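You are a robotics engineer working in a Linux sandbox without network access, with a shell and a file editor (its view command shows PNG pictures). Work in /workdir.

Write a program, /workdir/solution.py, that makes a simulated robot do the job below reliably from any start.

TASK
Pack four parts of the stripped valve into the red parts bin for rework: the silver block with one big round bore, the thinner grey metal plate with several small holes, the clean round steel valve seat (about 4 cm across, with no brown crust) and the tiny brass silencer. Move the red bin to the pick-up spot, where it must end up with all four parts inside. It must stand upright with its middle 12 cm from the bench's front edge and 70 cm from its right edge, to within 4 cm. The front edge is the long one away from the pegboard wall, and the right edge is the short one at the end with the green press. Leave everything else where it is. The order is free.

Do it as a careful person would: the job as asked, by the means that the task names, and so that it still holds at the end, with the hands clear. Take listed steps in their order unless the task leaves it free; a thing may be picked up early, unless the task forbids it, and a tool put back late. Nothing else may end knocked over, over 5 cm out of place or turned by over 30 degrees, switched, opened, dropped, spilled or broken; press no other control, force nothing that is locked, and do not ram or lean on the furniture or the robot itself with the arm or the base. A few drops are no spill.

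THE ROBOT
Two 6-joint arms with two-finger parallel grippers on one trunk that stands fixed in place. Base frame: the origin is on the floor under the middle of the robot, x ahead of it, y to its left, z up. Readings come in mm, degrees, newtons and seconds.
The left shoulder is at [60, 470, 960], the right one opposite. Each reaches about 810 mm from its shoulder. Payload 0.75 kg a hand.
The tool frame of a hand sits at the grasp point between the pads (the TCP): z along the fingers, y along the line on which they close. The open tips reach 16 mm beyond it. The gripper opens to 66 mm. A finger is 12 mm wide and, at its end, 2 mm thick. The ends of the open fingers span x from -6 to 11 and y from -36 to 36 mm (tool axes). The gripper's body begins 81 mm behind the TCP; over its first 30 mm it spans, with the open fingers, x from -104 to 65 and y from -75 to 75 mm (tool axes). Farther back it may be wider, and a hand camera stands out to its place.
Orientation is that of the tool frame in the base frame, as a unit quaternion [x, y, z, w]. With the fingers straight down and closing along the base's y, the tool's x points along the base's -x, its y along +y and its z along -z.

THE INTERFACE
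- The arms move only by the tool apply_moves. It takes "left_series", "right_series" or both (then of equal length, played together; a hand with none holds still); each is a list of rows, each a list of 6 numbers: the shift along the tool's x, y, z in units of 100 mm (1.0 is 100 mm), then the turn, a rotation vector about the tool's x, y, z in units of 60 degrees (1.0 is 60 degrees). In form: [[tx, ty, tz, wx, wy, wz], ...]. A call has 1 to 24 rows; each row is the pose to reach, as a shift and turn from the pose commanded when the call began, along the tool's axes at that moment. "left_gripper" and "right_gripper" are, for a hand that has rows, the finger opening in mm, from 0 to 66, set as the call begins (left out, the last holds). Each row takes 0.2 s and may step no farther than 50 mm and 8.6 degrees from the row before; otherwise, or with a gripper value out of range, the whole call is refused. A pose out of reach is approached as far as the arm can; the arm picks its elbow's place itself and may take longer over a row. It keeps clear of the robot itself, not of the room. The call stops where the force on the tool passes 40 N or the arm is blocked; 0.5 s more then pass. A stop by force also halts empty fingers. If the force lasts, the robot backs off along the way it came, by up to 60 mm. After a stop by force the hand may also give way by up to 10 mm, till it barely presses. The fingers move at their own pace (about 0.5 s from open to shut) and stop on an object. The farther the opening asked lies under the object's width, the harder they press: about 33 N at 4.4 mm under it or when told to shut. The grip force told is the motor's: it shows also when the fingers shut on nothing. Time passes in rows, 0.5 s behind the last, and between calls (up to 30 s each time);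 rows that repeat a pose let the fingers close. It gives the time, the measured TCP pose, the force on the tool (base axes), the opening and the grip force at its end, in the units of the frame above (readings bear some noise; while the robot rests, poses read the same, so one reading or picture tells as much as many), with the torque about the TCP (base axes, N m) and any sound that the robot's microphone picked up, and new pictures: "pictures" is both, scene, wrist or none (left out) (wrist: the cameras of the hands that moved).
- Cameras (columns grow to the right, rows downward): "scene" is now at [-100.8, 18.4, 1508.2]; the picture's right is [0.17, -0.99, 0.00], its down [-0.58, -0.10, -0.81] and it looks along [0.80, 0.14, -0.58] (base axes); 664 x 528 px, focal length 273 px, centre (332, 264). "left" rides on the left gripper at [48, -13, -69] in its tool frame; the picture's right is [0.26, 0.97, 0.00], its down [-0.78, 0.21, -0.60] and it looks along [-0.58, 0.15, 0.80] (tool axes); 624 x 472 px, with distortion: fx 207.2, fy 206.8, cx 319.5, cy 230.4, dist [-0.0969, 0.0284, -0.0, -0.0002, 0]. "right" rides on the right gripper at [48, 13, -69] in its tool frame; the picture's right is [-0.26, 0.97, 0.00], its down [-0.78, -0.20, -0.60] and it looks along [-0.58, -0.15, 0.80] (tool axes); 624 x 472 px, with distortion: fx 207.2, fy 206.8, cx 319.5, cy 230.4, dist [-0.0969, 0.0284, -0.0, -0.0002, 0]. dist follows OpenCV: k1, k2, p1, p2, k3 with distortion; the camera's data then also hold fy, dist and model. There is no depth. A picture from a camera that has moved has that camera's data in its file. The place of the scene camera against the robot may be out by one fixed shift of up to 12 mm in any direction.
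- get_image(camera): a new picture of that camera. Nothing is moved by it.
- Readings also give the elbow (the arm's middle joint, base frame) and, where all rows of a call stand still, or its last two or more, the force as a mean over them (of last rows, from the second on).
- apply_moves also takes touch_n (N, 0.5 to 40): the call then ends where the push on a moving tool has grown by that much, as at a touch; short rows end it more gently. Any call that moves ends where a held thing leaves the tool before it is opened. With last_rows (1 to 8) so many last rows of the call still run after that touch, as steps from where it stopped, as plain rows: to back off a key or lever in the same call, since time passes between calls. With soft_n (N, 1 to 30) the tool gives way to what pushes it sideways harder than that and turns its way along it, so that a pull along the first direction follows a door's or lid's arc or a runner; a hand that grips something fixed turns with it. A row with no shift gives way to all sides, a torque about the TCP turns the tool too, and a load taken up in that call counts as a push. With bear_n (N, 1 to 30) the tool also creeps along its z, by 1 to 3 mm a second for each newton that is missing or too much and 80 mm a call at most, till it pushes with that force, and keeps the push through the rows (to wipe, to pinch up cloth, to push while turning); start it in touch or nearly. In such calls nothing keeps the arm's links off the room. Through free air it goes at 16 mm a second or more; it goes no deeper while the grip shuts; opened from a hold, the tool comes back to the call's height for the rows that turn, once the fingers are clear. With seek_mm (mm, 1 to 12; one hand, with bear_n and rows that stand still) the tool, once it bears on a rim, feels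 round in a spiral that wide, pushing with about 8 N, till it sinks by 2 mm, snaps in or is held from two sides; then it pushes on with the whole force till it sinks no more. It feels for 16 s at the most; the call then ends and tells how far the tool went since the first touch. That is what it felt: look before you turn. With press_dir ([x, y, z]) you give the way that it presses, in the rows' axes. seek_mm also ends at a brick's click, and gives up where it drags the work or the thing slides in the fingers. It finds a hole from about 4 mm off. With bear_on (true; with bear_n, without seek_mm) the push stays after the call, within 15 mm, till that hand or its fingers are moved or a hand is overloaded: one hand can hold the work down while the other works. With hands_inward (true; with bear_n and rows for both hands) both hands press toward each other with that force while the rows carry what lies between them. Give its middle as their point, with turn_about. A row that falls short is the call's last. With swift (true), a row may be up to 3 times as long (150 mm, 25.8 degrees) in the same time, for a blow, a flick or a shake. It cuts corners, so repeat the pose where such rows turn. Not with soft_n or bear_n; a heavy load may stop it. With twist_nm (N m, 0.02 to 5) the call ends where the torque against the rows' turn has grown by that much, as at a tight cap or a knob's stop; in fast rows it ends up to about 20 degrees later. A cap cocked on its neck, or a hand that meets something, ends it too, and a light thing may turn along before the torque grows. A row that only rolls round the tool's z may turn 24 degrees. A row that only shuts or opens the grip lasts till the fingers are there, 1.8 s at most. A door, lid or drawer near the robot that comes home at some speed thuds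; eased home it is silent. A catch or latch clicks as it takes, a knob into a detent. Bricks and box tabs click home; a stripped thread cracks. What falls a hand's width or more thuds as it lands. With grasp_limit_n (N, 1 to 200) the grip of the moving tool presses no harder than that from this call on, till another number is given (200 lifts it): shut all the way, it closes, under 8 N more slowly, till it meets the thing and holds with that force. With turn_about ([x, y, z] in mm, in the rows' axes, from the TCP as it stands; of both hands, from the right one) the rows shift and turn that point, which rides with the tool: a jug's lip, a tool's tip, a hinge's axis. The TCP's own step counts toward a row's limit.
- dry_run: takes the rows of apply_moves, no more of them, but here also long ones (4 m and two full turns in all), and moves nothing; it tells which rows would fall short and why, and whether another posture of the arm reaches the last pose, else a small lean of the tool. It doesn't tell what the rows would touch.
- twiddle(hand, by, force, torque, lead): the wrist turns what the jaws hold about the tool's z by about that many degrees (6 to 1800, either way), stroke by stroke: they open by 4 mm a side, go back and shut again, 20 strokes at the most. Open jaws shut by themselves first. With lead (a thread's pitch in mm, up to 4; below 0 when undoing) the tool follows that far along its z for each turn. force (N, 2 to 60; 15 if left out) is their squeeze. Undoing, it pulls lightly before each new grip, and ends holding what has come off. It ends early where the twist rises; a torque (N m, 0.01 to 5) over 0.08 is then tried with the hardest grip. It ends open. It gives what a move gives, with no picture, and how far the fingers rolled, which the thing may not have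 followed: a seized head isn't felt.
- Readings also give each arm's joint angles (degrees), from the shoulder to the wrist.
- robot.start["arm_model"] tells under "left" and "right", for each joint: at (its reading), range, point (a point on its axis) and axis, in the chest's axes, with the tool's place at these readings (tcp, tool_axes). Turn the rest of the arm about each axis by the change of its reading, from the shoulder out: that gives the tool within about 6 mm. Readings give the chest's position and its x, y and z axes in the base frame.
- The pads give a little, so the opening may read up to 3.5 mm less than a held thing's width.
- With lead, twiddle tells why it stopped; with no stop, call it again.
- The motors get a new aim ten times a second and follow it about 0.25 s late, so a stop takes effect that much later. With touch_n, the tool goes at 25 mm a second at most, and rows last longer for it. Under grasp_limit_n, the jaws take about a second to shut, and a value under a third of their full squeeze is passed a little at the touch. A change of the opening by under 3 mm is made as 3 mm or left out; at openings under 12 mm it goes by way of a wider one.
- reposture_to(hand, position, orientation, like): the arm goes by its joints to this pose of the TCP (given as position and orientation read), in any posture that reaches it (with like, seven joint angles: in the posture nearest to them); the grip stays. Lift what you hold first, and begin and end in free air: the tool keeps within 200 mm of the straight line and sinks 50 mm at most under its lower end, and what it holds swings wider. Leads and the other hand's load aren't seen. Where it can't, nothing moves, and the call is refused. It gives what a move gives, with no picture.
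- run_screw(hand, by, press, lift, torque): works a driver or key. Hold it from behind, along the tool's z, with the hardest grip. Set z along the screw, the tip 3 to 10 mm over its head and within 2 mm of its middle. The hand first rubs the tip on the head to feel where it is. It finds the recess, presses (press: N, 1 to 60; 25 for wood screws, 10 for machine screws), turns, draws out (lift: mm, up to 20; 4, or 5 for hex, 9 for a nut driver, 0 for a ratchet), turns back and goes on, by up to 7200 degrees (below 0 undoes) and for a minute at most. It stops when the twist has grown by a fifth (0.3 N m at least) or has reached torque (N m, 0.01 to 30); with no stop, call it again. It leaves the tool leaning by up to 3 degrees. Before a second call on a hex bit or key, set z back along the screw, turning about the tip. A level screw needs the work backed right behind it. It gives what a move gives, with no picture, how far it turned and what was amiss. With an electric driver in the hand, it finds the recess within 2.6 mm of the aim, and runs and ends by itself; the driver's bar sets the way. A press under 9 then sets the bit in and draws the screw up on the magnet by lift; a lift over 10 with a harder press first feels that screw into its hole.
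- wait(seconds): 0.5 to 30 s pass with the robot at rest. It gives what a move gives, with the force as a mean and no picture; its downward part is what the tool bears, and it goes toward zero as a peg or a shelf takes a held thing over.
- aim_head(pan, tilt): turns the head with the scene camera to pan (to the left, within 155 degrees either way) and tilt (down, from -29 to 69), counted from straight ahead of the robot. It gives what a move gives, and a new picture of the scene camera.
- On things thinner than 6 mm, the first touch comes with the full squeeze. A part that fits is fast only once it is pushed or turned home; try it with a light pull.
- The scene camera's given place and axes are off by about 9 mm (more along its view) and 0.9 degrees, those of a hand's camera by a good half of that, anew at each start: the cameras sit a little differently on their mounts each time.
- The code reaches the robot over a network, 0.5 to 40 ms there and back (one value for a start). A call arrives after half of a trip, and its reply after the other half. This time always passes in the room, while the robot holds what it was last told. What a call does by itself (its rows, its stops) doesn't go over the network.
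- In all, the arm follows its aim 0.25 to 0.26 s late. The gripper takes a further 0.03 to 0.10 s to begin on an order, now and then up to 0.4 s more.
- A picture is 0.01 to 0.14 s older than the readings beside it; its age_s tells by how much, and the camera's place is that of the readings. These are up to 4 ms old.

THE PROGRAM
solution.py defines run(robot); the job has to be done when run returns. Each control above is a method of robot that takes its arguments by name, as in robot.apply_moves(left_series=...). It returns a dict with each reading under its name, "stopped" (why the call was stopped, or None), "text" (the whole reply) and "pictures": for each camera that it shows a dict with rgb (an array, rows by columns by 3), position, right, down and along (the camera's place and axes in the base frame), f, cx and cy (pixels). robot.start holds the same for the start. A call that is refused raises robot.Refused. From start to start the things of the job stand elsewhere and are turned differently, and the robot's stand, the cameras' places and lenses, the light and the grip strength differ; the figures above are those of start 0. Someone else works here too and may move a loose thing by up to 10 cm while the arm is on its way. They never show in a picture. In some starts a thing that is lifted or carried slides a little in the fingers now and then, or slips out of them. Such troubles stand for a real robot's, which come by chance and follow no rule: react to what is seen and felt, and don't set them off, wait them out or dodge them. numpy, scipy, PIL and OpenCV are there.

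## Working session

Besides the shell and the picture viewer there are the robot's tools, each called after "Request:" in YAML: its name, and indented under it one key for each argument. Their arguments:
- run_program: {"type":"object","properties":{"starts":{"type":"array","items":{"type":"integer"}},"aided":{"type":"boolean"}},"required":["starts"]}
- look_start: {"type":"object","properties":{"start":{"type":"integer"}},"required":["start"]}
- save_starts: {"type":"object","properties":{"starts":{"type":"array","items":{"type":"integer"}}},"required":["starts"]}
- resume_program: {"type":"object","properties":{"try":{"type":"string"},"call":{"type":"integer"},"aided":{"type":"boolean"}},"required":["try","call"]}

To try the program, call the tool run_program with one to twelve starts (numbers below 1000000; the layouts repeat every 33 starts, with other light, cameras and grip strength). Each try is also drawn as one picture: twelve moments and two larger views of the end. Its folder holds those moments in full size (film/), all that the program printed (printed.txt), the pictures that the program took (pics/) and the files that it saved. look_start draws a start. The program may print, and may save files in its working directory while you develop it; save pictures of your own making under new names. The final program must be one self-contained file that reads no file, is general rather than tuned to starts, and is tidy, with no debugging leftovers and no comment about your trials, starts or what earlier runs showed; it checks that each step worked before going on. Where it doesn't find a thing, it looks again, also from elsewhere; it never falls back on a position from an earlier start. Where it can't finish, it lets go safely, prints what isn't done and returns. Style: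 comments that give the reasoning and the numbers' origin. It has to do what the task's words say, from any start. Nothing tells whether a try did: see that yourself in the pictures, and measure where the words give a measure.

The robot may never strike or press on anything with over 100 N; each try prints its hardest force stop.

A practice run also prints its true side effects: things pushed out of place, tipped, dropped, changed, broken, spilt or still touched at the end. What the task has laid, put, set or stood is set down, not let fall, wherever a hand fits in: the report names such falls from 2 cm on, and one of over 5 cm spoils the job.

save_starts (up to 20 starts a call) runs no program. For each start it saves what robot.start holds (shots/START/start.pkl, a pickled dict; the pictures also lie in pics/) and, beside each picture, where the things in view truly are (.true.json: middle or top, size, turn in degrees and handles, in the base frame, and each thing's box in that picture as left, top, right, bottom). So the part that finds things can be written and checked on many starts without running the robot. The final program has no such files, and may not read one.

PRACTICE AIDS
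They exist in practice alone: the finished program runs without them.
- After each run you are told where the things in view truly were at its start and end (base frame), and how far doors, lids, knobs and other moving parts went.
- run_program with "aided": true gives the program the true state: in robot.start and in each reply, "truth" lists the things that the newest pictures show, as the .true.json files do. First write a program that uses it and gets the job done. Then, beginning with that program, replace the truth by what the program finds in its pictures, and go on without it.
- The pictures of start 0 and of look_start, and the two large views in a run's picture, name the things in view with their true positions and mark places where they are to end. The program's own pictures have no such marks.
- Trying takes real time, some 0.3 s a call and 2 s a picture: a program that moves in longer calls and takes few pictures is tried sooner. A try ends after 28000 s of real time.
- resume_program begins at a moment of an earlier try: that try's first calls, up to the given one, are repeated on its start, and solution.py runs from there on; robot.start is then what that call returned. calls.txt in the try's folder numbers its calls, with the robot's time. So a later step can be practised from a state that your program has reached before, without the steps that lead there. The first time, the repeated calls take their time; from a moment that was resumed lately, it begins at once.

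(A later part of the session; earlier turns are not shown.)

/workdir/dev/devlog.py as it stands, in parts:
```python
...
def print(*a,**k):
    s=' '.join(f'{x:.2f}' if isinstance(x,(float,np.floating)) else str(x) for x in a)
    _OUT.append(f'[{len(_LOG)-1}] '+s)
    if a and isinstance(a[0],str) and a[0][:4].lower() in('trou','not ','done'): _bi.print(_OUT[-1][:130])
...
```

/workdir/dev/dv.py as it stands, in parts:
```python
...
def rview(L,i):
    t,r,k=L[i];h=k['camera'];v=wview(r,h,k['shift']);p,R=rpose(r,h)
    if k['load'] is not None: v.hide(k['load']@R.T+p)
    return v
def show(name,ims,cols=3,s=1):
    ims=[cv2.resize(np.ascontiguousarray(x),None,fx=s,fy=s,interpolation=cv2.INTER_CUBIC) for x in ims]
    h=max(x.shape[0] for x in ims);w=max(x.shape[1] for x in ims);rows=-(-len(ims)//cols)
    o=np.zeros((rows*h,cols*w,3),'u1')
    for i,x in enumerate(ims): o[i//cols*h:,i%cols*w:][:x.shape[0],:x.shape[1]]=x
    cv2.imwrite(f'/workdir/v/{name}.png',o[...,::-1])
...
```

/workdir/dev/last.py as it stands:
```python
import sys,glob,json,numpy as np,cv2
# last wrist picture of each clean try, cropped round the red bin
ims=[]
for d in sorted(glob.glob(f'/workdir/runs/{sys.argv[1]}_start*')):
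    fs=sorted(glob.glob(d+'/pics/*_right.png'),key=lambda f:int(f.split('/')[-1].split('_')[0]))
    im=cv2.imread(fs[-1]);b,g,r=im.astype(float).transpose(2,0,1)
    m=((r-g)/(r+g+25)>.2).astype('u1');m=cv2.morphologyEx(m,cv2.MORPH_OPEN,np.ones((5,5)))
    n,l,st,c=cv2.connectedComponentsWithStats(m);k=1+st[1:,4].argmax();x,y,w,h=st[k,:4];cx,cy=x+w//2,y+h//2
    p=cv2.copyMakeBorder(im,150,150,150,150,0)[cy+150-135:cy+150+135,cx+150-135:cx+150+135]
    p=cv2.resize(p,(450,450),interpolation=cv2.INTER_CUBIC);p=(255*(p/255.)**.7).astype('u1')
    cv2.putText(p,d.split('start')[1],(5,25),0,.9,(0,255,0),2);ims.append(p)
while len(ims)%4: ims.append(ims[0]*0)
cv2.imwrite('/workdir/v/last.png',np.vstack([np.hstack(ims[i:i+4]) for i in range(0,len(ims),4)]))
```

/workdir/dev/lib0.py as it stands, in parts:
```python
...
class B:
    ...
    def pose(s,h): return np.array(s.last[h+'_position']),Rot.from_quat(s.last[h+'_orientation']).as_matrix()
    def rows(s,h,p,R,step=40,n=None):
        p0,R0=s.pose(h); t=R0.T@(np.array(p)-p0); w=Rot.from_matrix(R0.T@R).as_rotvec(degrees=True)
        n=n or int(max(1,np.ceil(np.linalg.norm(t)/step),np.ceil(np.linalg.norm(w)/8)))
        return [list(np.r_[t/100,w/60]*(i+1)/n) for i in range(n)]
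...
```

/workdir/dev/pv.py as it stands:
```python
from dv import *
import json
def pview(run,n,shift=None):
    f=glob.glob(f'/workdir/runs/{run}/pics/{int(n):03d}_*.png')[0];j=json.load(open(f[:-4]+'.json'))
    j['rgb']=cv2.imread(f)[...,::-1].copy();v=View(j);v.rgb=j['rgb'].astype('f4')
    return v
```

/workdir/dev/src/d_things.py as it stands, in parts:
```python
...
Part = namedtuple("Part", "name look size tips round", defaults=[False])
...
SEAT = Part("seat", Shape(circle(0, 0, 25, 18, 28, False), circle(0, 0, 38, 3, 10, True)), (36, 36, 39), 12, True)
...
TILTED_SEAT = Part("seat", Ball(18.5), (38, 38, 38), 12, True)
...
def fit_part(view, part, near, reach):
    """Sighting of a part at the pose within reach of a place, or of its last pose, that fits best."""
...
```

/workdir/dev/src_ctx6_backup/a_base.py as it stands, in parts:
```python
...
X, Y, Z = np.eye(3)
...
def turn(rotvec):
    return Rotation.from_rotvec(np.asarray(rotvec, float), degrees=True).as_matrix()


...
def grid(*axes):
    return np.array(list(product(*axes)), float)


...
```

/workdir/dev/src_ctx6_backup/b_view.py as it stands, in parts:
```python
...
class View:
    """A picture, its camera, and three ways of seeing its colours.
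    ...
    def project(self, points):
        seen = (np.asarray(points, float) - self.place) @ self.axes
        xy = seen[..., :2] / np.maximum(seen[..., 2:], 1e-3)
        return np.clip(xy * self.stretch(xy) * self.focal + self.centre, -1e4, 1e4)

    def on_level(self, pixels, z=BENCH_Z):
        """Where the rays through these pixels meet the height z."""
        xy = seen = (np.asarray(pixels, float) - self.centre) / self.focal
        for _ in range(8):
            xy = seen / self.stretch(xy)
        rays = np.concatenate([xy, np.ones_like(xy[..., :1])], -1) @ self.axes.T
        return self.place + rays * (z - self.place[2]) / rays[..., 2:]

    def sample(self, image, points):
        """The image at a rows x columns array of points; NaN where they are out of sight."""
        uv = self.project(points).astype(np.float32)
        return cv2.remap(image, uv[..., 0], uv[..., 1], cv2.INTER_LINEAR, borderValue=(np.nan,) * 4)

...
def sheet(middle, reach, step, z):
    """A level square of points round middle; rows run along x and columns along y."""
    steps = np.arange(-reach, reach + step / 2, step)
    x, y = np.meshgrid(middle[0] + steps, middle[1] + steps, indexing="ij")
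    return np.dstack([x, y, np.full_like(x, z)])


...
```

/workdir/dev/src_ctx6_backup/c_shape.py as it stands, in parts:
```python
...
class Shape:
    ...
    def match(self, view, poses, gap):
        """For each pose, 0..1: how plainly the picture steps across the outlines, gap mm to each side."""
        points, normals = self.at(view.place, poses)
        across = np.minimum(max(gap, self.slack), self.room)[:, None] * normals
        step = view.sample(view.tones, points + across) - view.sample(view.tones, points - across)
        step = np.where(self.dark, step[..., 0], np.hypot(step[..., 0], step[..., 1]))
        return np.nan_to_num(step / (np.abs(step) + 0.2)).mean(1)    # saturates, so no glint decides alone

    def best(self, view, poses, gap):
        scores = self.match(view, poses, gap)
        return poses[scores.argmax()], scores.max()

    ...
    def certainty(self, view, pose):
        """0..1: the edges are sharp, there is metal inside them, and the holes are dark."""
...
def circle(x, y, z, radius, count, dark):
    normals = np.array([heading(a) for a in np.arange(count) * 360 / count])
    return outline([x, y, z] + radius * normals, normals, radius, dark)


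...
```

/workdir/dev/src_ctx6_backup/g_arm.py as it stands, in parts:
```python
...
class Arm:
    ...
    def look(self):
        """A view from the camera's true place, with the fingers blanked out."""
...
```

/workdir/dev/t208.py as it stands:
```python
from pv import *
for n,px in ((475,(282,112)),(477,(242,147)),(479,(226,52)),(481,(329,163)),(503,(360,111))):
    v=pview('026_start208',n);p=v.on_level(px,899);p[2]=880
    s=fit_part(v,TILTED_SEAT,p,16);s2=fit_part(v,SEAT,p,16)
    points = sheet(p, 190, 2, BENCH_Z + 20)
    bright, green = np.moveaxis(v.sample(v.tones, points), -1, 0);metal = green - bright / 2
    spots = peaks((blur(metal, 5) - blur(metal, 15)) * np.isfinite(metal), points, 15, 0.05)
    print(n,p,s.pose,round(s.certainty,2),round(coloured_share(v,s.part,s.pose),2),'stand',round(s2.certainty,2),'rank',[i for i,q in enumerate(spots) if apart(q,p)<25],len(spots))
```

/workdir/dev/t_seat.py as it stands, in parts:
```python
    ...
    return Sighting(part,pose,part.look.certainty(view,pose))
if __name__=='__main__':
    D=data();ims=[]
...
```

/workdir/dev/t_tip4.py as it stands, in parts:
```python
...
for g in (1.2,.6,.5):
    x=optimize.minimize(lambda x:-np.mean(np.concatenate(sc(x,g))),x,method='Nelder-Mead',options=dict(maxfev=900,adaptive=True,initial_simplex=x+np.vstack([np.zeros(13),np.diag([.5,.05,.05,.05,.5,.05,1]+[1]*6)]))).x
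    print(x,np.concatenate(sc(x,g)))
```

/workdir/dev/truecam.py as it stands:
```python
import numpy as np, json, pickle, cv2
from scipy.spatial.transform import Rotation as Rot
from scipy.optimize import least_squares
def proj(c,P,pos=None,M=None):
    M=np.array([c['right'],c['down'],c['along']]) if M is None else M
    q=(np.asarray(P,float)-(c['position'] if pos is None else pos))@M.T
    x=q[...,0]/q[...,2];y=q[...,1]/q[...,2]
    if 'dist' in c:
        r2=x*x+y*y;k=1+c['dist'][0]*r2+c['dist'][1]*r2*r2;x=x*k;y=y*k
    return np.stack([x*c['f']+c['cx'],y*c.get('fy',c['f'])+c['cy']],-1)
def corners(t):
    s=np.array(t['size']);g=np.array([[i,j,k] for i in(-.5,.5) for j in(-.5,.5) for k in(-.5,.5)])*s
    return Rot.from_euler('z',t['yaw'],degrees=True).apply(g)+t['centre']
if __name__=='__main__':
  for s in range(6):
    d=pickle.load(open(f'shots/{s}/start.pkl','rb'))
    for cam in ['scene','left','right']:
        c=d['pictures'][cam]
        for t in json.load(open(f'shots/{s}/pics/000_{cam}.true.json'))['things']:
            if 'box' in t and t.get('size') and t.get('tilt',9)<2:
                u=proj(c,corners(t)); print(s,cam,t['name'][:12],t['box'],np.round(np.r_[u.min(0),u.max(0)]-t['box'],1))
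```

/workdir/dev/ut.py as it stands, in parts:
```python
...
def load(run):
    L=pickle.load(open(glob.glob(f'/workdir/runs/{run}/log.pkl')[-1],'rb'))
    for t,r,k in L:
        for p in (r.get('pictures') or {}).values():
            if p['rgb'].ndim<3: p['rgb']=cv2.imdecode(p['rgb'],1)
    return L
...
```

```bash
cd /workdir/dev; mv mont.py pm.py; grep -ln "mont(" *.py | tr '\n' ' '; grep -h "mont(" *.py | head -3 | cut -c1-200; cat ut.py | head -20
cat > mont.py <<'E'
import numpy as np,cv2
def mont(ims,name='/workdir/v/m.png',cols=3,*a,**k):
    h=max(x.shape[0] for x in ims);w=max(x.shape[1] for x in ims);o=np.zeros((-(-len(ims)//cols)*h,cols*w,3),'u1')
    for i,x in enumerate(ims): o[i//cols*h:,i%cols*w:][:x.shape[0],:x.shape[1]]=x
    cv2.imwrite(name,o[...,::-1])
E
python t208.py
```

```text
t_bare.py t_bin2.py t_bin3.py t_bin4.py t_look.py t_part.py t_seg.py t_sil.py t_sil2.py t_tip.py t_tip3.py mont(ims,4,'/workdir/v/a.png')
mont(ims[:3],3,'../v/a.png')
mont(ims[:6],3,'/workdir/v/a.png')
import pickle,cv2,numpy as np,sys,json,glob
from mont import mont
from truecam import proj,corners
from scipy.spatial.transform import Rotation as Rot
def load(run):
    L=pickle.load(open(glob.glob(f'/workdir/runs/{run}/log.pkl')[-1],'rb'))
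    for t,r,k in L:
        for p in (r.get('pictures') or {}).values():
            if p['rgb'].ndim<3: p['rgb']=cv2.imdecode(p['rgb'],1)
    return L
def truth0(s):
    th={}
    for c in ['scene','left','right']:
        for t in json.load(open(f'/workdir/shots/{s%33}/pics/000_{c}.true.json'))['things']:
            if t['name']=='dispensing valve body' and t['name'] in th and th[t['name']]['centre'][0]<t['centre'][0]: continue
            th[t['name']+('_top' if 'top' in t else '')]=t
    return th
def ortho(c,x0,x1,y0,y1,res,z=880):
    X,Y=np.meshgrid(np.arange(x1,x0,-res),np.arange(y1,y0,-res),indexing='ij')
    u=proj(c,np.dstack([X,Y,np.full_like(X,z,dtype=float)])).astype('f4')
475 [ 306.4 -142.8  880. ] [ 303.9 -142.3  880.     0. ] 0.56 0.0 stand 0.65 rank [1] 14
477 [ 307.1 -148.9  880. ] [ 304.6 -148.4  880.     0. ] 0.65 0.0 stand 0.56 rank [1] 17
479 [ 301.6 -144.5  880. ] [ 302.1 -142.5  880.     0. ] 0.65 0.0 stand 0.68 rank [0] 7
481 [ 310. -145.  880.] [ 309. -146.  880.    0.] 0.74 0.0 stand 0.75 rank [0] 13
503 [ 312.1 -139.   880. ] [ 312.6 -140.   880.     0. ] 0.58 0.0 stand 0.68 rank [1] 13
```

```bash
cd /workdir; python dev/pm.py 026_start208 4 0.75 665 670 683 685 689 697 712 718 732 736 743 750 765 772 774 778 846 851 853 865
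```

```text
(no output)
```

View /workdir/v/m.png

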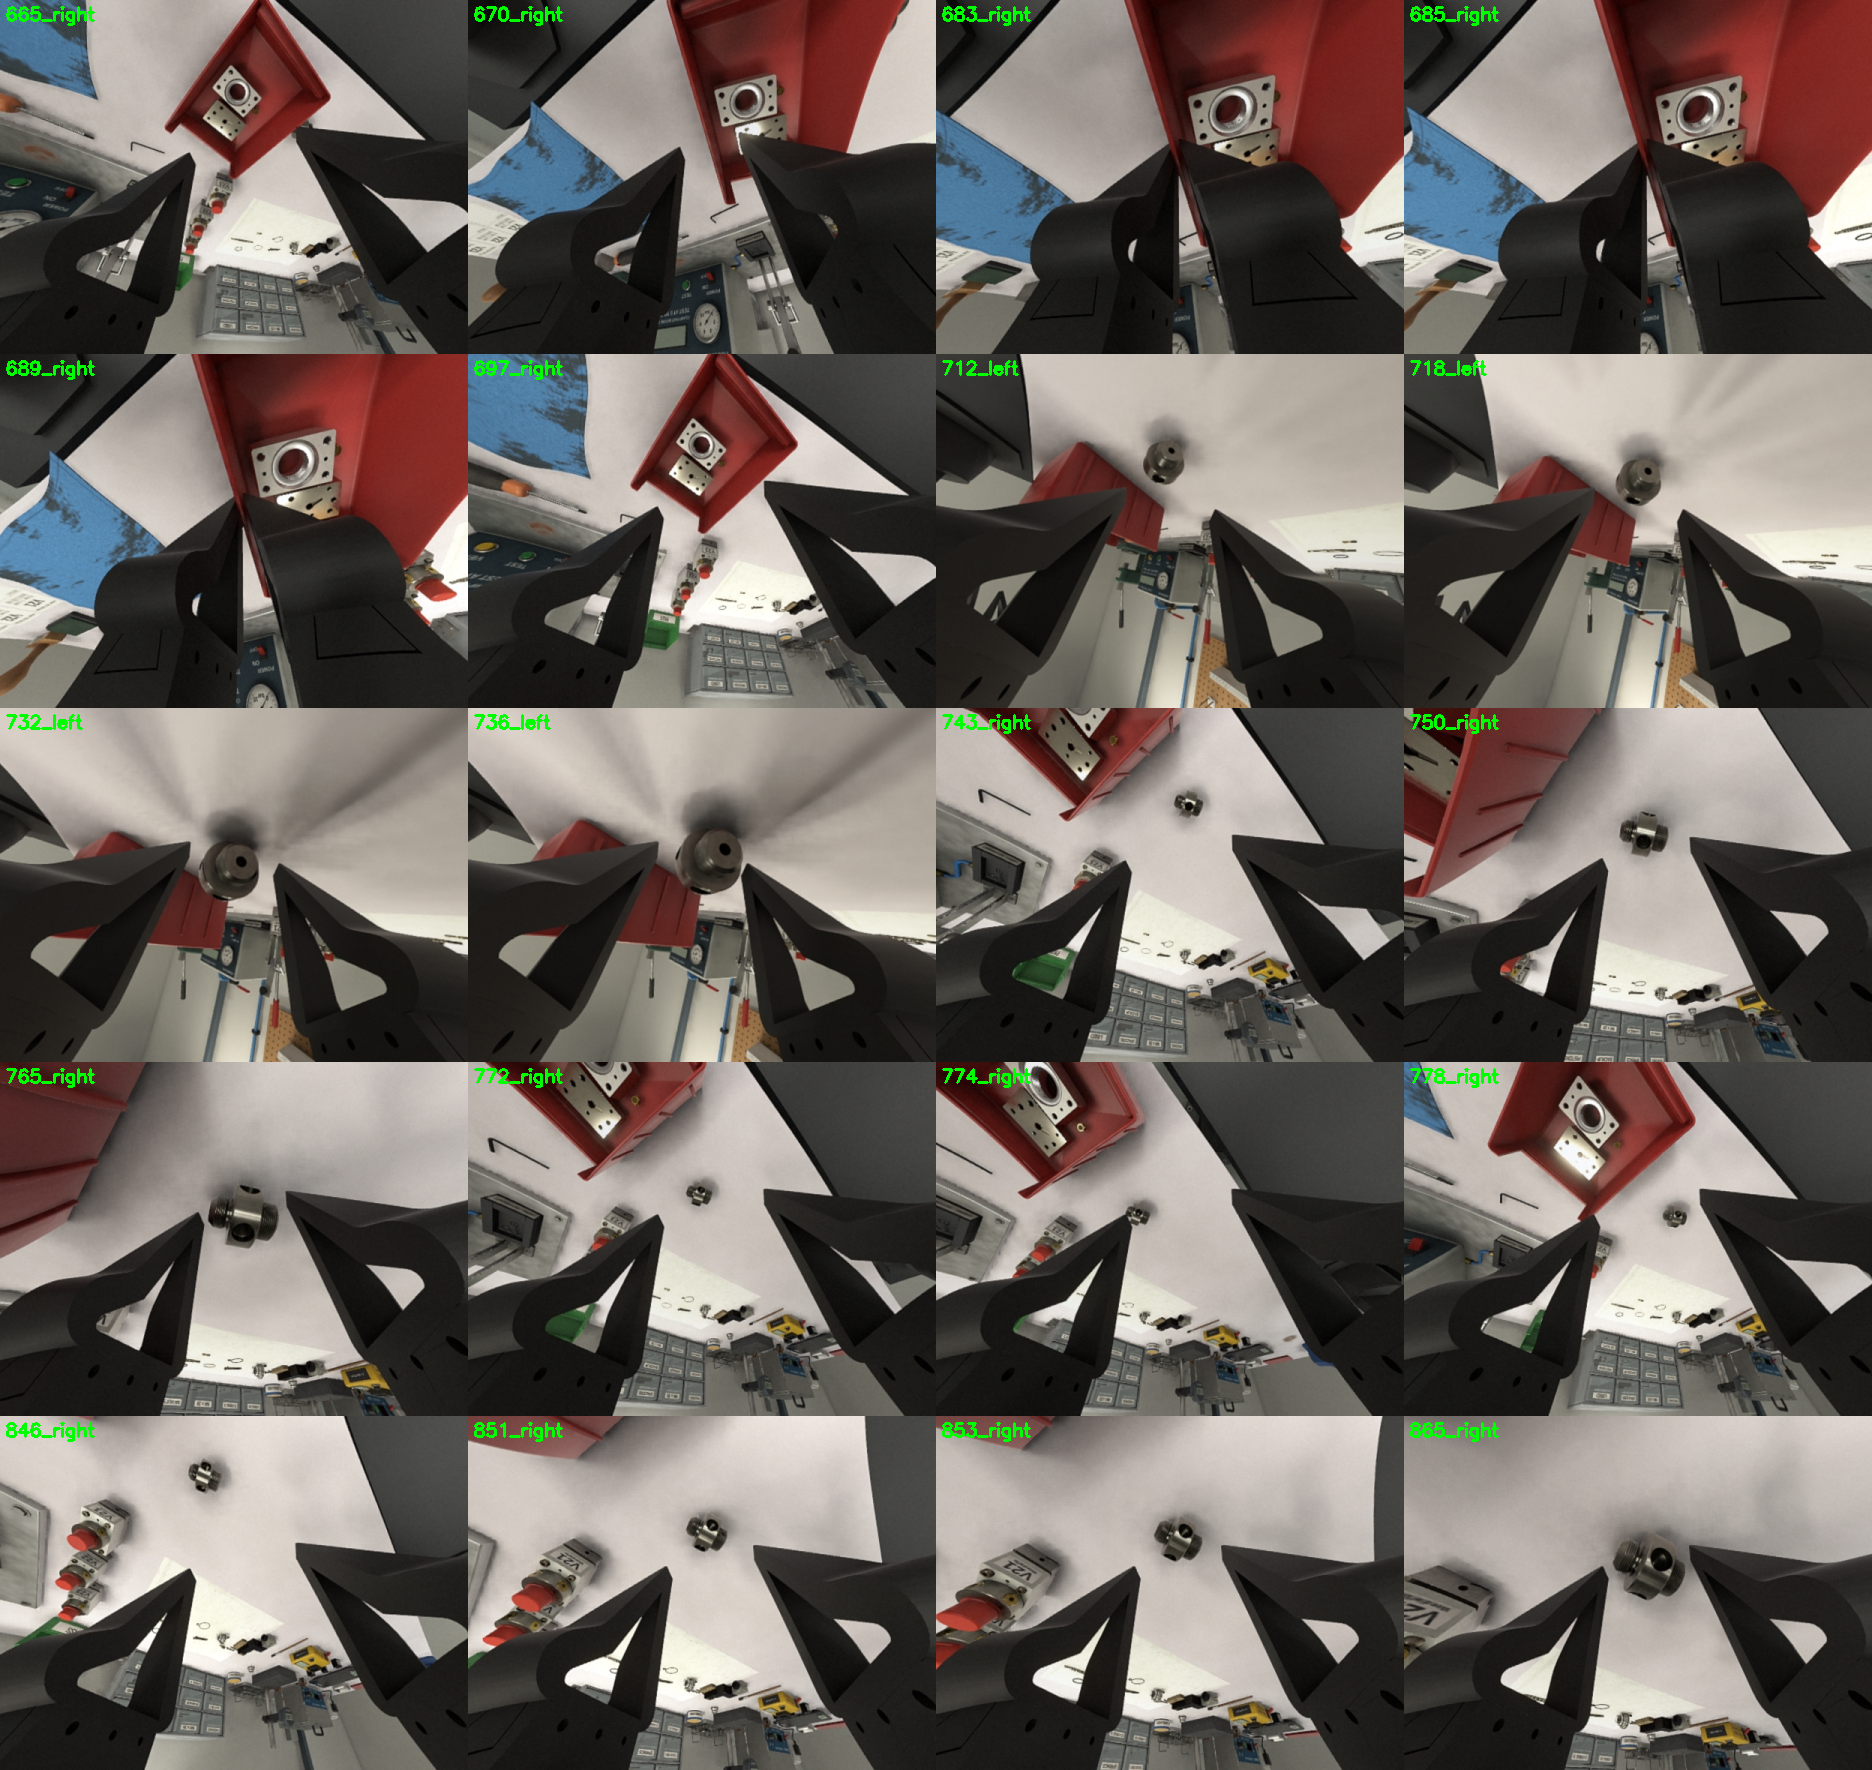

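```bash
cd /workdir/dev; cat t_slips.py; ls x_*; cat x_drop.py; cat > t_fallen.py <<'E'
from dv import *
import pickle
# all logged wrist views in which truth lists the seat, outside the bin, not standing
D=[]
for d in sorted(glob.glob('/workdir/runs/0*/log.pkl')):
    run=d.split('/')[-2]
    try: L=load(run)
    except Exception as e: print(run,e);continue
    zs={}
    for i,(t,r,k) in enumerate(L):
        if not t.endswith('look') or 'truth' not in r or 'shift' not in k: continue
        s=[x for x in r['truth'] if x['name']=='valve seat' and 'centre' in x]
        if not s or k.get('load') is not None: continue
        s=s[0]
        if s['centre'][2]>902.5 : continue
        key=(round(s['centre'][2],0),tuple(np.round(s['size']).astype(int).tolist()))
        zs.setdefault(key,[]).append(i)
    print(run,{k:len(v) for k,v in zs.items()}) if len(zs)>1 else 0
E
timeout 560 python t_fallen.py
```

```text
from dv import *
import re
for d in sorted(glob.glob('/workdir/runs/*/out.txt')):
    run=d.split('/')[-2];t=open(d).read()
    m=[int(x) for x in re.findall(r'\[(\d+)\] Trouble: (?:stopped.*left the tool|the \w+ slipped)',t)]
    if not m or run=='021_start63' or run[:3]<'012': continue
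    L=load(run)
    for i in m:
        f=re.findall(r'\[(\d+)\] fetch (\w+)',t);f=[x for x in f if int(x[0])<i];tag,r,k=L[i];h='left' if 'left_series' in k else 'right'
        n='bin' if 'move_bin' in tag else f[-1][1]
        j=i
        while not ('grip' in L[j][0] and L[j][2].get(h+'_gripper')==0): j-=1
        tn={'seat':'valve seat','block':'cylinder block','plate':'manifold plate','silencer':'brass silencer','bin':'rework bin'}[n]
        after=[x['centre'] for tt,rr,kk in L[i:i+25] if rr.get('pictures') for x in rr.get('truth',[]) if x['name']==tn and 'centre' in x]
        p=np.array(r[h+'_position']);p0=np.array(L[j][1][h+'_position'])
        print(run,i,n,h,tag.replace('fetch/','').replace('/move','')[:32],'dt %.1f'%(r['t']-L[j][1]['t']),'gone %3.0f'%apart(p,p0),'z %.0f'%p[2],'stop' if r['stopped'] else 'NOSTOP','w %.1f'%r[h+'_grip_width'],after and (np.array(after[0])-[*p[:2],880]),after and apart(after[0],after[-1]).round())
x_bin.py
x_drop.py
x_drop2.py
x_nip.py

LIMIT=24
_ho,_pk0=Job.hand_over,Job.pack
def _drop(job,at,z):
    a=job.arm;rng=job.rng
    for _ in range(50):
        ax=turn(toward(rng.uniform(0,360),rng.uniform(25,50)))@attitude(yaw_and_lean(a.axes)[0]);p=np.r_[at[:2],z]
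        if a.reaches(p,ax): break
    job.carry(np.r_[a.place[:2],max(z,990)]);job.carry(np.r_[p[:2],max(z,990)],ax);job.carry(p,ax)
    a.grip(66);raise Trouble('DROP '+job.held.part.name)
def _init(job):
    if not hasattr(job,'rng'): job.rng=np.random.default_rng(int(abs(job.bench.corner[0])*1000));job.drops={'seat':2,'block':2,'plate':2,'silencer':1}
def _ho2(job):
    _init(job);n=job.held.part.name
    if job.drops[n]>0:
        job.drops[n]-=1
        c=[job.bench.at(x,y) for x in range(110,170,10) for y in range(950,1200,10)]
        c=max(c,key=lambda s:min(min(box_gap(s,p,z) for p,z in job.boxes()),90)+job.rng.uniform(0,8));_drop(job,c,955)
    _ho(job)
def _pk2(job):
    _init(job);n=job.held.part.name
    if job.drops[n]>0 and n=='silencer':
        job.drops[n]-=1;_drop(job,job.arm.place,955)
    _pk0(job)
Job.hand_over,Job.pack=_ho2,_pk2
013_start1 {(899.0, (36, 36, 39)): 53, (159.0, (36, 36, 39)): 52}
020_start34 {(899.0, (36, 36, 39)): 100, (898.0, (36, 36, 39)): 7}
020_start37 {(899.0, (36, 36, 39)): 85, (898.0, (36, 36, 39)): 6, (851.0, (36, 36, 39)): 64}
020_start42 {(899.0, (36, 36, 39)): 91, (900.0, (36, 36, 39)): 6}
020_start55 {(899.0, (36, 36, 39)): 88, (900.0, (36, 36, 39)): 4, (898.0, (36, 36, 39)): 5}
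022_start36 {(899.0, (36, 36, 39)): 55, (902.0, (36, 36, 39)): 5}
023_start31 {(899.0, (36, 36, 39)): 67, (898.0, (36, 36, 39)): 67}
023_start72 {(899.0, (36, 36, 39)): 60, (900.0, (36, 36, 39)): 8}
023_start76 {(899.0, (36, 36, 39)): 62, (898.0, (36, 36, 39)): 30}
024_start111 {(899.0, (36, 36, 39)): 65, (898.0, (36, 36, 39)): 11, (902.0, (36, 36, 39)): 5}
```

```bash
cd /workdir/dev; cat > mk_fallen.py <<'E'
from pv import *
import pickle
D=[]
for run in '020_start34 020_start37 020_start42 020_start55 023_start31 023_start72 023_start76 024_start111'.split():
    L=load(run);t=open(f'/workdir/runs/{run}/out.txt').read()
    for i,(tag,r,k) in enumerate(L):
        if not tag.endswith('look') or 'truth' not in r or 'shift' not in k or k.get('load') is not None: continue
        s=[x for x in r['truth'] if x['name']=='valve seat' and 'centre' in x]
        if not s: continue
        s=s[0];z=s['centre'][2]
        if not(897<z<902.5) or abs(z-899)<0.35: continue
        v=rview(L,i);u=v.project(s['centre'])
        if not(20<u[0]<604 and 20<u[1]<452) or np.linalg.norm(v.place-s['centre'])>420: continue
        if np.isnan(v.sample(v.red,np.array([[s['centre']]]))).any(): continue
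        D.append((run,i,tag,v,np.array(s['centre']),s['yaw']))
for n,px in ((475,(282,112)),(477,(242,147)),(479,(226,52)),(481,(329,163)),(503,(360,111)),(712,(304,145)),(718,(312,170)),(732,(305,217)),(736,(320,203)),(743,(336,128)),(750,(320,166)),(765,(324,208)),(772,(308,176)),(778,(360,206)),(846,(272,80)),(851,(318,157)),(853,(322,163)),(865,(328,200))):
    v=pview('026_start208',n);D.append(('026_start208',n,'sight' if n in(712,718,732,736,750,765,851,853,865) else 'view',v,v.on_level(px,898),0))
for d in D: d[3].log=d[3].log.astype('f4')
pickle.dump([(a,b,c,dict(v.__dict__),e,f) for a,b,c,v,e,f in D],open('/tmp/fallen.pkl','wb'))
print(len(D))
ims=[]
for run,i,tag,v,c,yaw in D:
    im=np.nan_to_num(v.sample(v.rgb,sheet(c,40,.6,c[2]))).astype('u1').copy()
    cv2.putText(im,f'{len(ims)} {c[2]:.1f}',(2,12),0,.4,(0,255,0),1);ims.append(im)
show('a',ims,14)
E
python mk_fallen.py
```

```text
104
```

View /workdir/v/a.png

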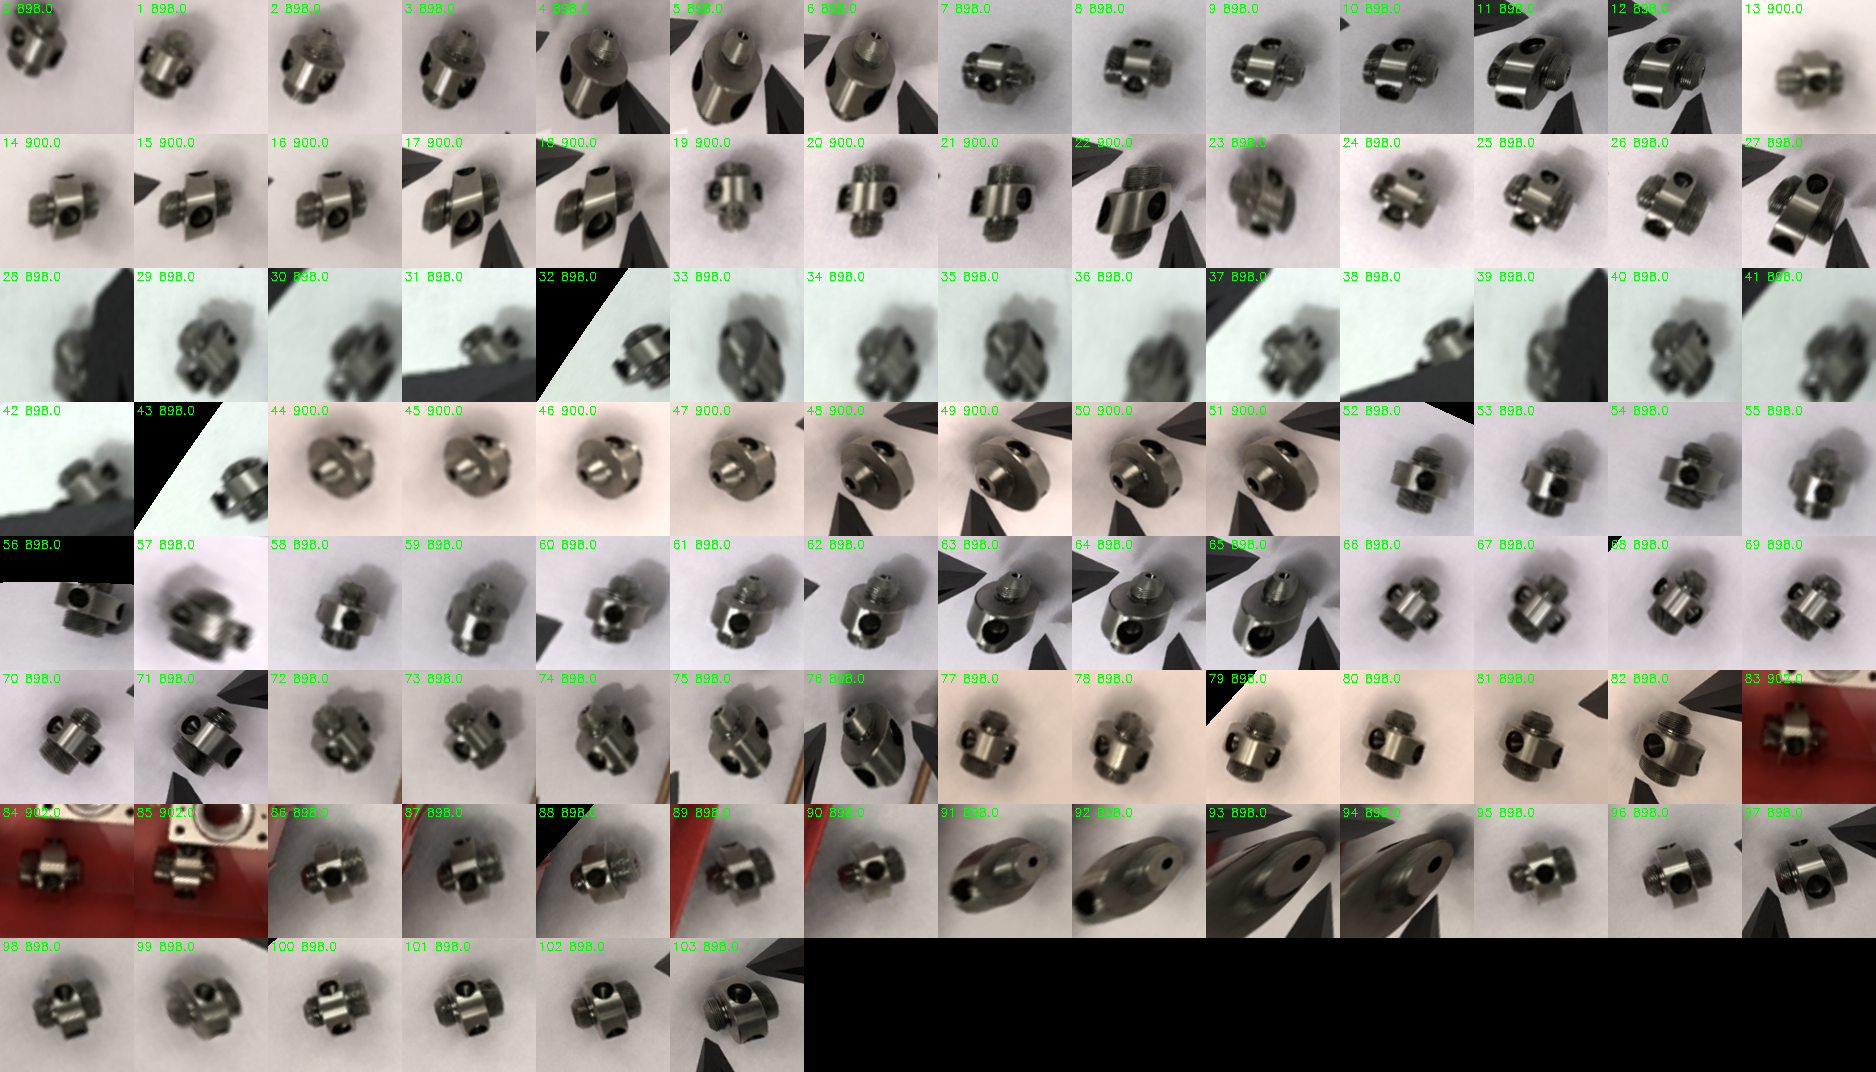

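```bash
cd /workdir/dev; sed -n '/^class Ball/,/^def outline/p' src/c_shape.py; grep -n "slack\|TILTED_SEAT\|Ball" src/*.py; nproc; cat > t_turn.py <<'E'
from dv import *
import pickle,time
def loadD():
    D=[]
    for a,b,c,d,e,f in pickle.load(open('/tmp/fallen.pkl','rb')):
        v=View.__new__(View);v.__dict__.update(d);D.append((a,b,c,v,e,f))
    return D
class Turned(Shape):
    def __init__(self, cylinders, tilt):
        super().__init__(circle(0, 0, 0, 18, 36, False))
        self.cylinders, self.axis = np.array(cylinders, float), turn(-X * tilt)[:, 2]
        self.height = self.extent(self.axis[None], -Z[None]).max()
        self.points = self.points + self.height * Z
    def extent(self, axes, normals):
        along = axes @ normals.T
        across = np.sqrt(np.maximum((normals ** 2).sum(1) - along ** 2, 0))
        return np.array([r * across + np.maximum(a * along, b * along) for r, a, b in self.cylinders])
    def at(self, eye, poses):
        yaws, index = np.unique(poses[:, 3], return_inverse=True)
        ways, ray = self.normals, poses[:, :3].mean(0) + self.height * Z - eye
        extents = self.extent(turn(yaws[:, None] * Z) @ self.axis, ways - np.outer(ways @ ray / ray[2], Z))
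        spans = extents[:, :, None] / np.maximum(ways @ ways.T, 1e-3)
        outermost = np.take_along_axis(spans, spans.min(3).argmax(0)[None, ..., None], 0)[0]
        return poses[:, None, :3] + self.height * Z + outermost.min(2)[index, :, None] * ways, ways[outermost.argmin(2)[index]]
def draw(v,sh,pose,txt):
    (p,),(n,)=sh.at(v.place,pose[None]);u=v.project(p);c=u.mean(0);r=np.abs(u-c).max()*1.35;s=80/r
    im=cv2.warpAffine(v.rgb,np.array([[s,0,80-s*c[0]],[0,s,80-s*c[1]]]),(160,160),flags=cv2.INTER_CUBIC).clip(0,255).astype('u1')
    for q in (u-c)*s+80: cv2.circle(im,tuple(np.rint(q).astype(int).tolist()),1,(255,0,0),-1)
    cv2.putText(im,txt,(2,12),0,.42,(0,255,0),1);return im
if __name__=='__main__':
    D=loadD();idx=[3,9,12,16,18,21,22,26,27,47,49,53,62,64,70,71,81,82,92,96,97,102,103]
    C=np.array([[12,-17.5,0],[18,-7.5,7.5],[9,0,18],[6,0,21]],float)
    P={}
    for i in idx:
        v,c=D[i][3],D[i][4];best=None
        for tilt in (60,75,90,105,120):
            part=Part('seat',Turned(C,tilt),(36,39,36),12)
            s=fit_part(v,part,np.r_[c[:2],880],16);m=part.look.match(v,s.pose[None],.7)[0]
            if best is None or m>best[0]: best=(m,tilt,s.pose)
        P[i]=list(best[1:])
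    def cyl(x): return [[x[0],-x[1],0],[18,-x[2],x[2]],[x[3],0,x[4]],[x[5],0,x[6]]]
    x=np.array([12,17.5,7.5,9,18,6,21.])
    def sc(x,i,tilt,pose):
        v=D[i][3];return Turned(cyl(x),tilt).match(v,pose[None],max(.5,np.linalg.norm(pose[:3]-v.place)/207))[0]
    for it in range(3):
        x=optimize.minimize(lambda x:-sum(sc(x,i,*P[i]) for i in idx),x,method='Nelder-Mead',options=dict(maxfev=300,initial_simplex=np.vstack([x,x+np.eye(7)]))).x
        for i in idx:
            y=np.r_[P[i][0],P[i][1]]
            y=optimize.minimize(lambda y:-sc(x,i,y[0],y[1:]),y,method='Nelder-Mead',options=dict(maxfev=200,initial_simplex=np.vstack([y,y+np.diag([5,1,1,2,5])]))).x
            P[i]=[y[0],y[1:]]
        print(x,sum(sc(x,i,*P[i]) for i in idx)/len(idx))
    show('a',[draw(D[i][3],Turned(cyl(x),P[i][0]),P[i][1],f'{i} t{P[i][0]:.0f} z{P[i][1][2]:.0f} {D[i][4][2]:.0f}') for i in idx],8,1.3)
E
time python t_turn.py
```

```text
class Ball(Shape):
    """The silhouette of something that is roughly round from every side."""
    slack = 3.5

    def __init__(self, radius):
        super().__init__(circle(0, 0, radius, radius, 36, False))
        self.radius = radius

    def at(self, eye, poses):
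        middles = poses[:, None, :3] + self.radius * Z
        normals = unit(np.cross(middles - eye, self.normals))
        return middles + self.radius * normals, normals


def outline(points, normals, room, dark):
src/c_shape.py:6:    slack = 0.0     # how far the true edges may lie from the outlines
src/c_shape.py:19:        across = np.minimum(max(gap, self.slack), self.room)[:, None] * normals
src/c_shape.py:44:        gap = max(1.6 * np.linalg.norm(pose[:3] - view.place) / view.focal[0], 1.5, self.slack)
src/c_shape.py:57:class Ball(Shape):
src/c_shape.py:59:    slack = 3.5
src/d_things.py:16:TILTED_SEAT = Part("seat", Ball(18.5), (38, 38, 38), 12, True)
src/d_things.py:29:        return [TILTED_SEAT]
src/d_things.py:66:    if look.slack:      # so rough an outline doesn't tell the distance, so the height is taken as given
src/i_job.py:291:            seen = fit_part(view, TILTED_SEAT, np.r_[pose[:2], BENCH_Z], reach)
2
[11.9 17.8  7.4  8.9 18.1  6.  21. ] 0.62136686
[11.9 17.8  7.4  8.9 18.1  6.  21. ] 0.6239876
[11.9 17.9  7.4  8.9 18.1  6.  21. ] 0.62632966
real	0m15.658s
user	0m14.399s
sys	0m1.400s
```

View /workdir/v/a.png

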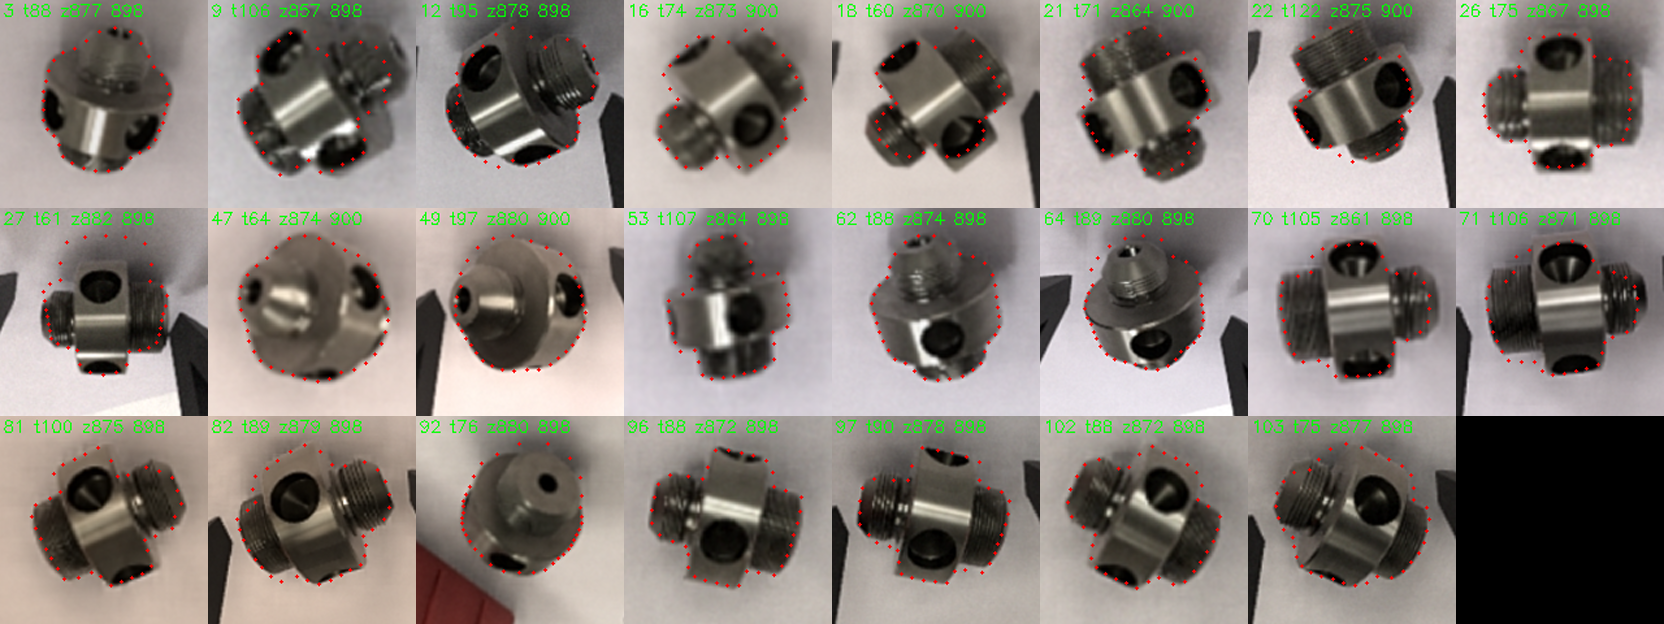

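```bash
cd /workdir/dev; cat > t_turn2.py <<'E'
from t_turn import *
D=loadD();C=[[12,-18,0],[18,-7.5,7.5],[9,0,18],[6,0,21]]
shrink=float(sys.argv[1]);slack=float(sys.argv[2])
C=[[r-shrink,a+shrink*(a<0),b-shrink*(b>0)] for r,a,b in C]
K=[Turned(C,t) for t in (60,90,131)]
for k in K: k.slack=slack
def fit(v,k,p,reach=16):
    place=np.r_[p[:2],880,0];wide=np.arange(-reach,reach+1,3);close=np.arange(-3,3.1,1.5);fine=np.arange(-1,1.1,.5)
    k.slack=0
    a=k.best(v,place+grid(wide,wide,[0],range(0,360,15)),3.5)[0]
    a=k.best(v,a+grid(close,close,[0],range(0,360,10)),2)[0]
    a,m=k.best(v,a+grid(fine,fine,[0],range(-6,7,3)),1.5)
    k.slack=slack
    return a,k.certainty(v,a),m
ims=[];rows=[]
for i,(run,n,tag,v,c,yaw) in enumerate(D):
    t0=time.time();F=[fit(v,k,c) for k in K];t1=time.time()-t0
    j=int(np.argmax([f[1] for f in F]));jm=int(np.argmax([f[2] for f in F]))
    b=fit_part(v,TILTED_SEAT,np.r_[c[:2],880],16);s=fit_part(v,SEAT,np.r_[c[:2],880],16)
    rows.append((i,'sight' in tag,F[j][1],b.certainty,s.certainty))
    ims.append(draw(v,K[j],F[j][0],f'{i} {(60,90,131)[j]} {F[j][1]:.2f} b{b.certainty:.2f}'))
    cv2.putText(ims[-1],f'y{F[j][0][3]%180:.0f} m{(60,90,131)[jm]} y{F[jm][0][3]%180:.0f} s{s.certainty:.2f}',(2,155),0,.4,(0,255,255),1)
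R=np.array(rows);print('time',t1)
for cl in (0,1):
    r=R[R[:,1]==cl];print('close' if cl else 'far',len(r),'turned',np.percentile(r[:,2],[0,10,25,50,90]).round(2)*100,'ball',np.percentile(r[:,3],[0,10,25,50,90]).round(2)*100,'>.78',(r[:,2]>.78).sum(),(r[:,3]>.78).sum(),'standing',(r[:,4]>.78).sum())
show('a',ims,12)
E
for a in "0 2" "0.5 2.5" "0.5 1.5" "0.5 2"; do echo $a; python t_turn2.py $a; done
```

```text
0 2
time 0.10633540153503418
far 55 turned [19. 31. 66. 76. 88.] ball [21. 28. 62. 72. 83.] >.78 25 13 standing 12
close 49 turned [58. 71. 74. 81. 92.] ball [60. 70. 74. 78. 85.] >.78 29 19 standing 3
0.5 2.5
time 0.09261202812194824
far 55 turned [17. 32. 68. 79. 89.] ball [21. 28. 62. 72. 83.] >.78 28 13 standing 12
close 49 turned [60. 69. 75. 82. 89.] ball [60. 70. 74. 78. 85.] >.78 32 19 standing 3
0.5 1.5
time 0.10200357437133789
far 55 turned [17. 32. 68. 81. 90.] ball [21. 28. 62. 72. 83.] >.78 30 13 standing 12
close 49 turned [60. 72. 75. 82. 89.] ball [60. 70. 74. 78. 85.] >.78 34 19 standing 3
0.5 2
time 0.10280537605285645
far 55 turned [17. 32. 68. 81. 90.] ball [21. 28. 62. 72. 83.] >.78 30 13 standing 12
close 49 turned [60. 69. 75. 82. 89.] ball [60. 70. 74. 78. 85.] >.78 33 19 standing 3
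```

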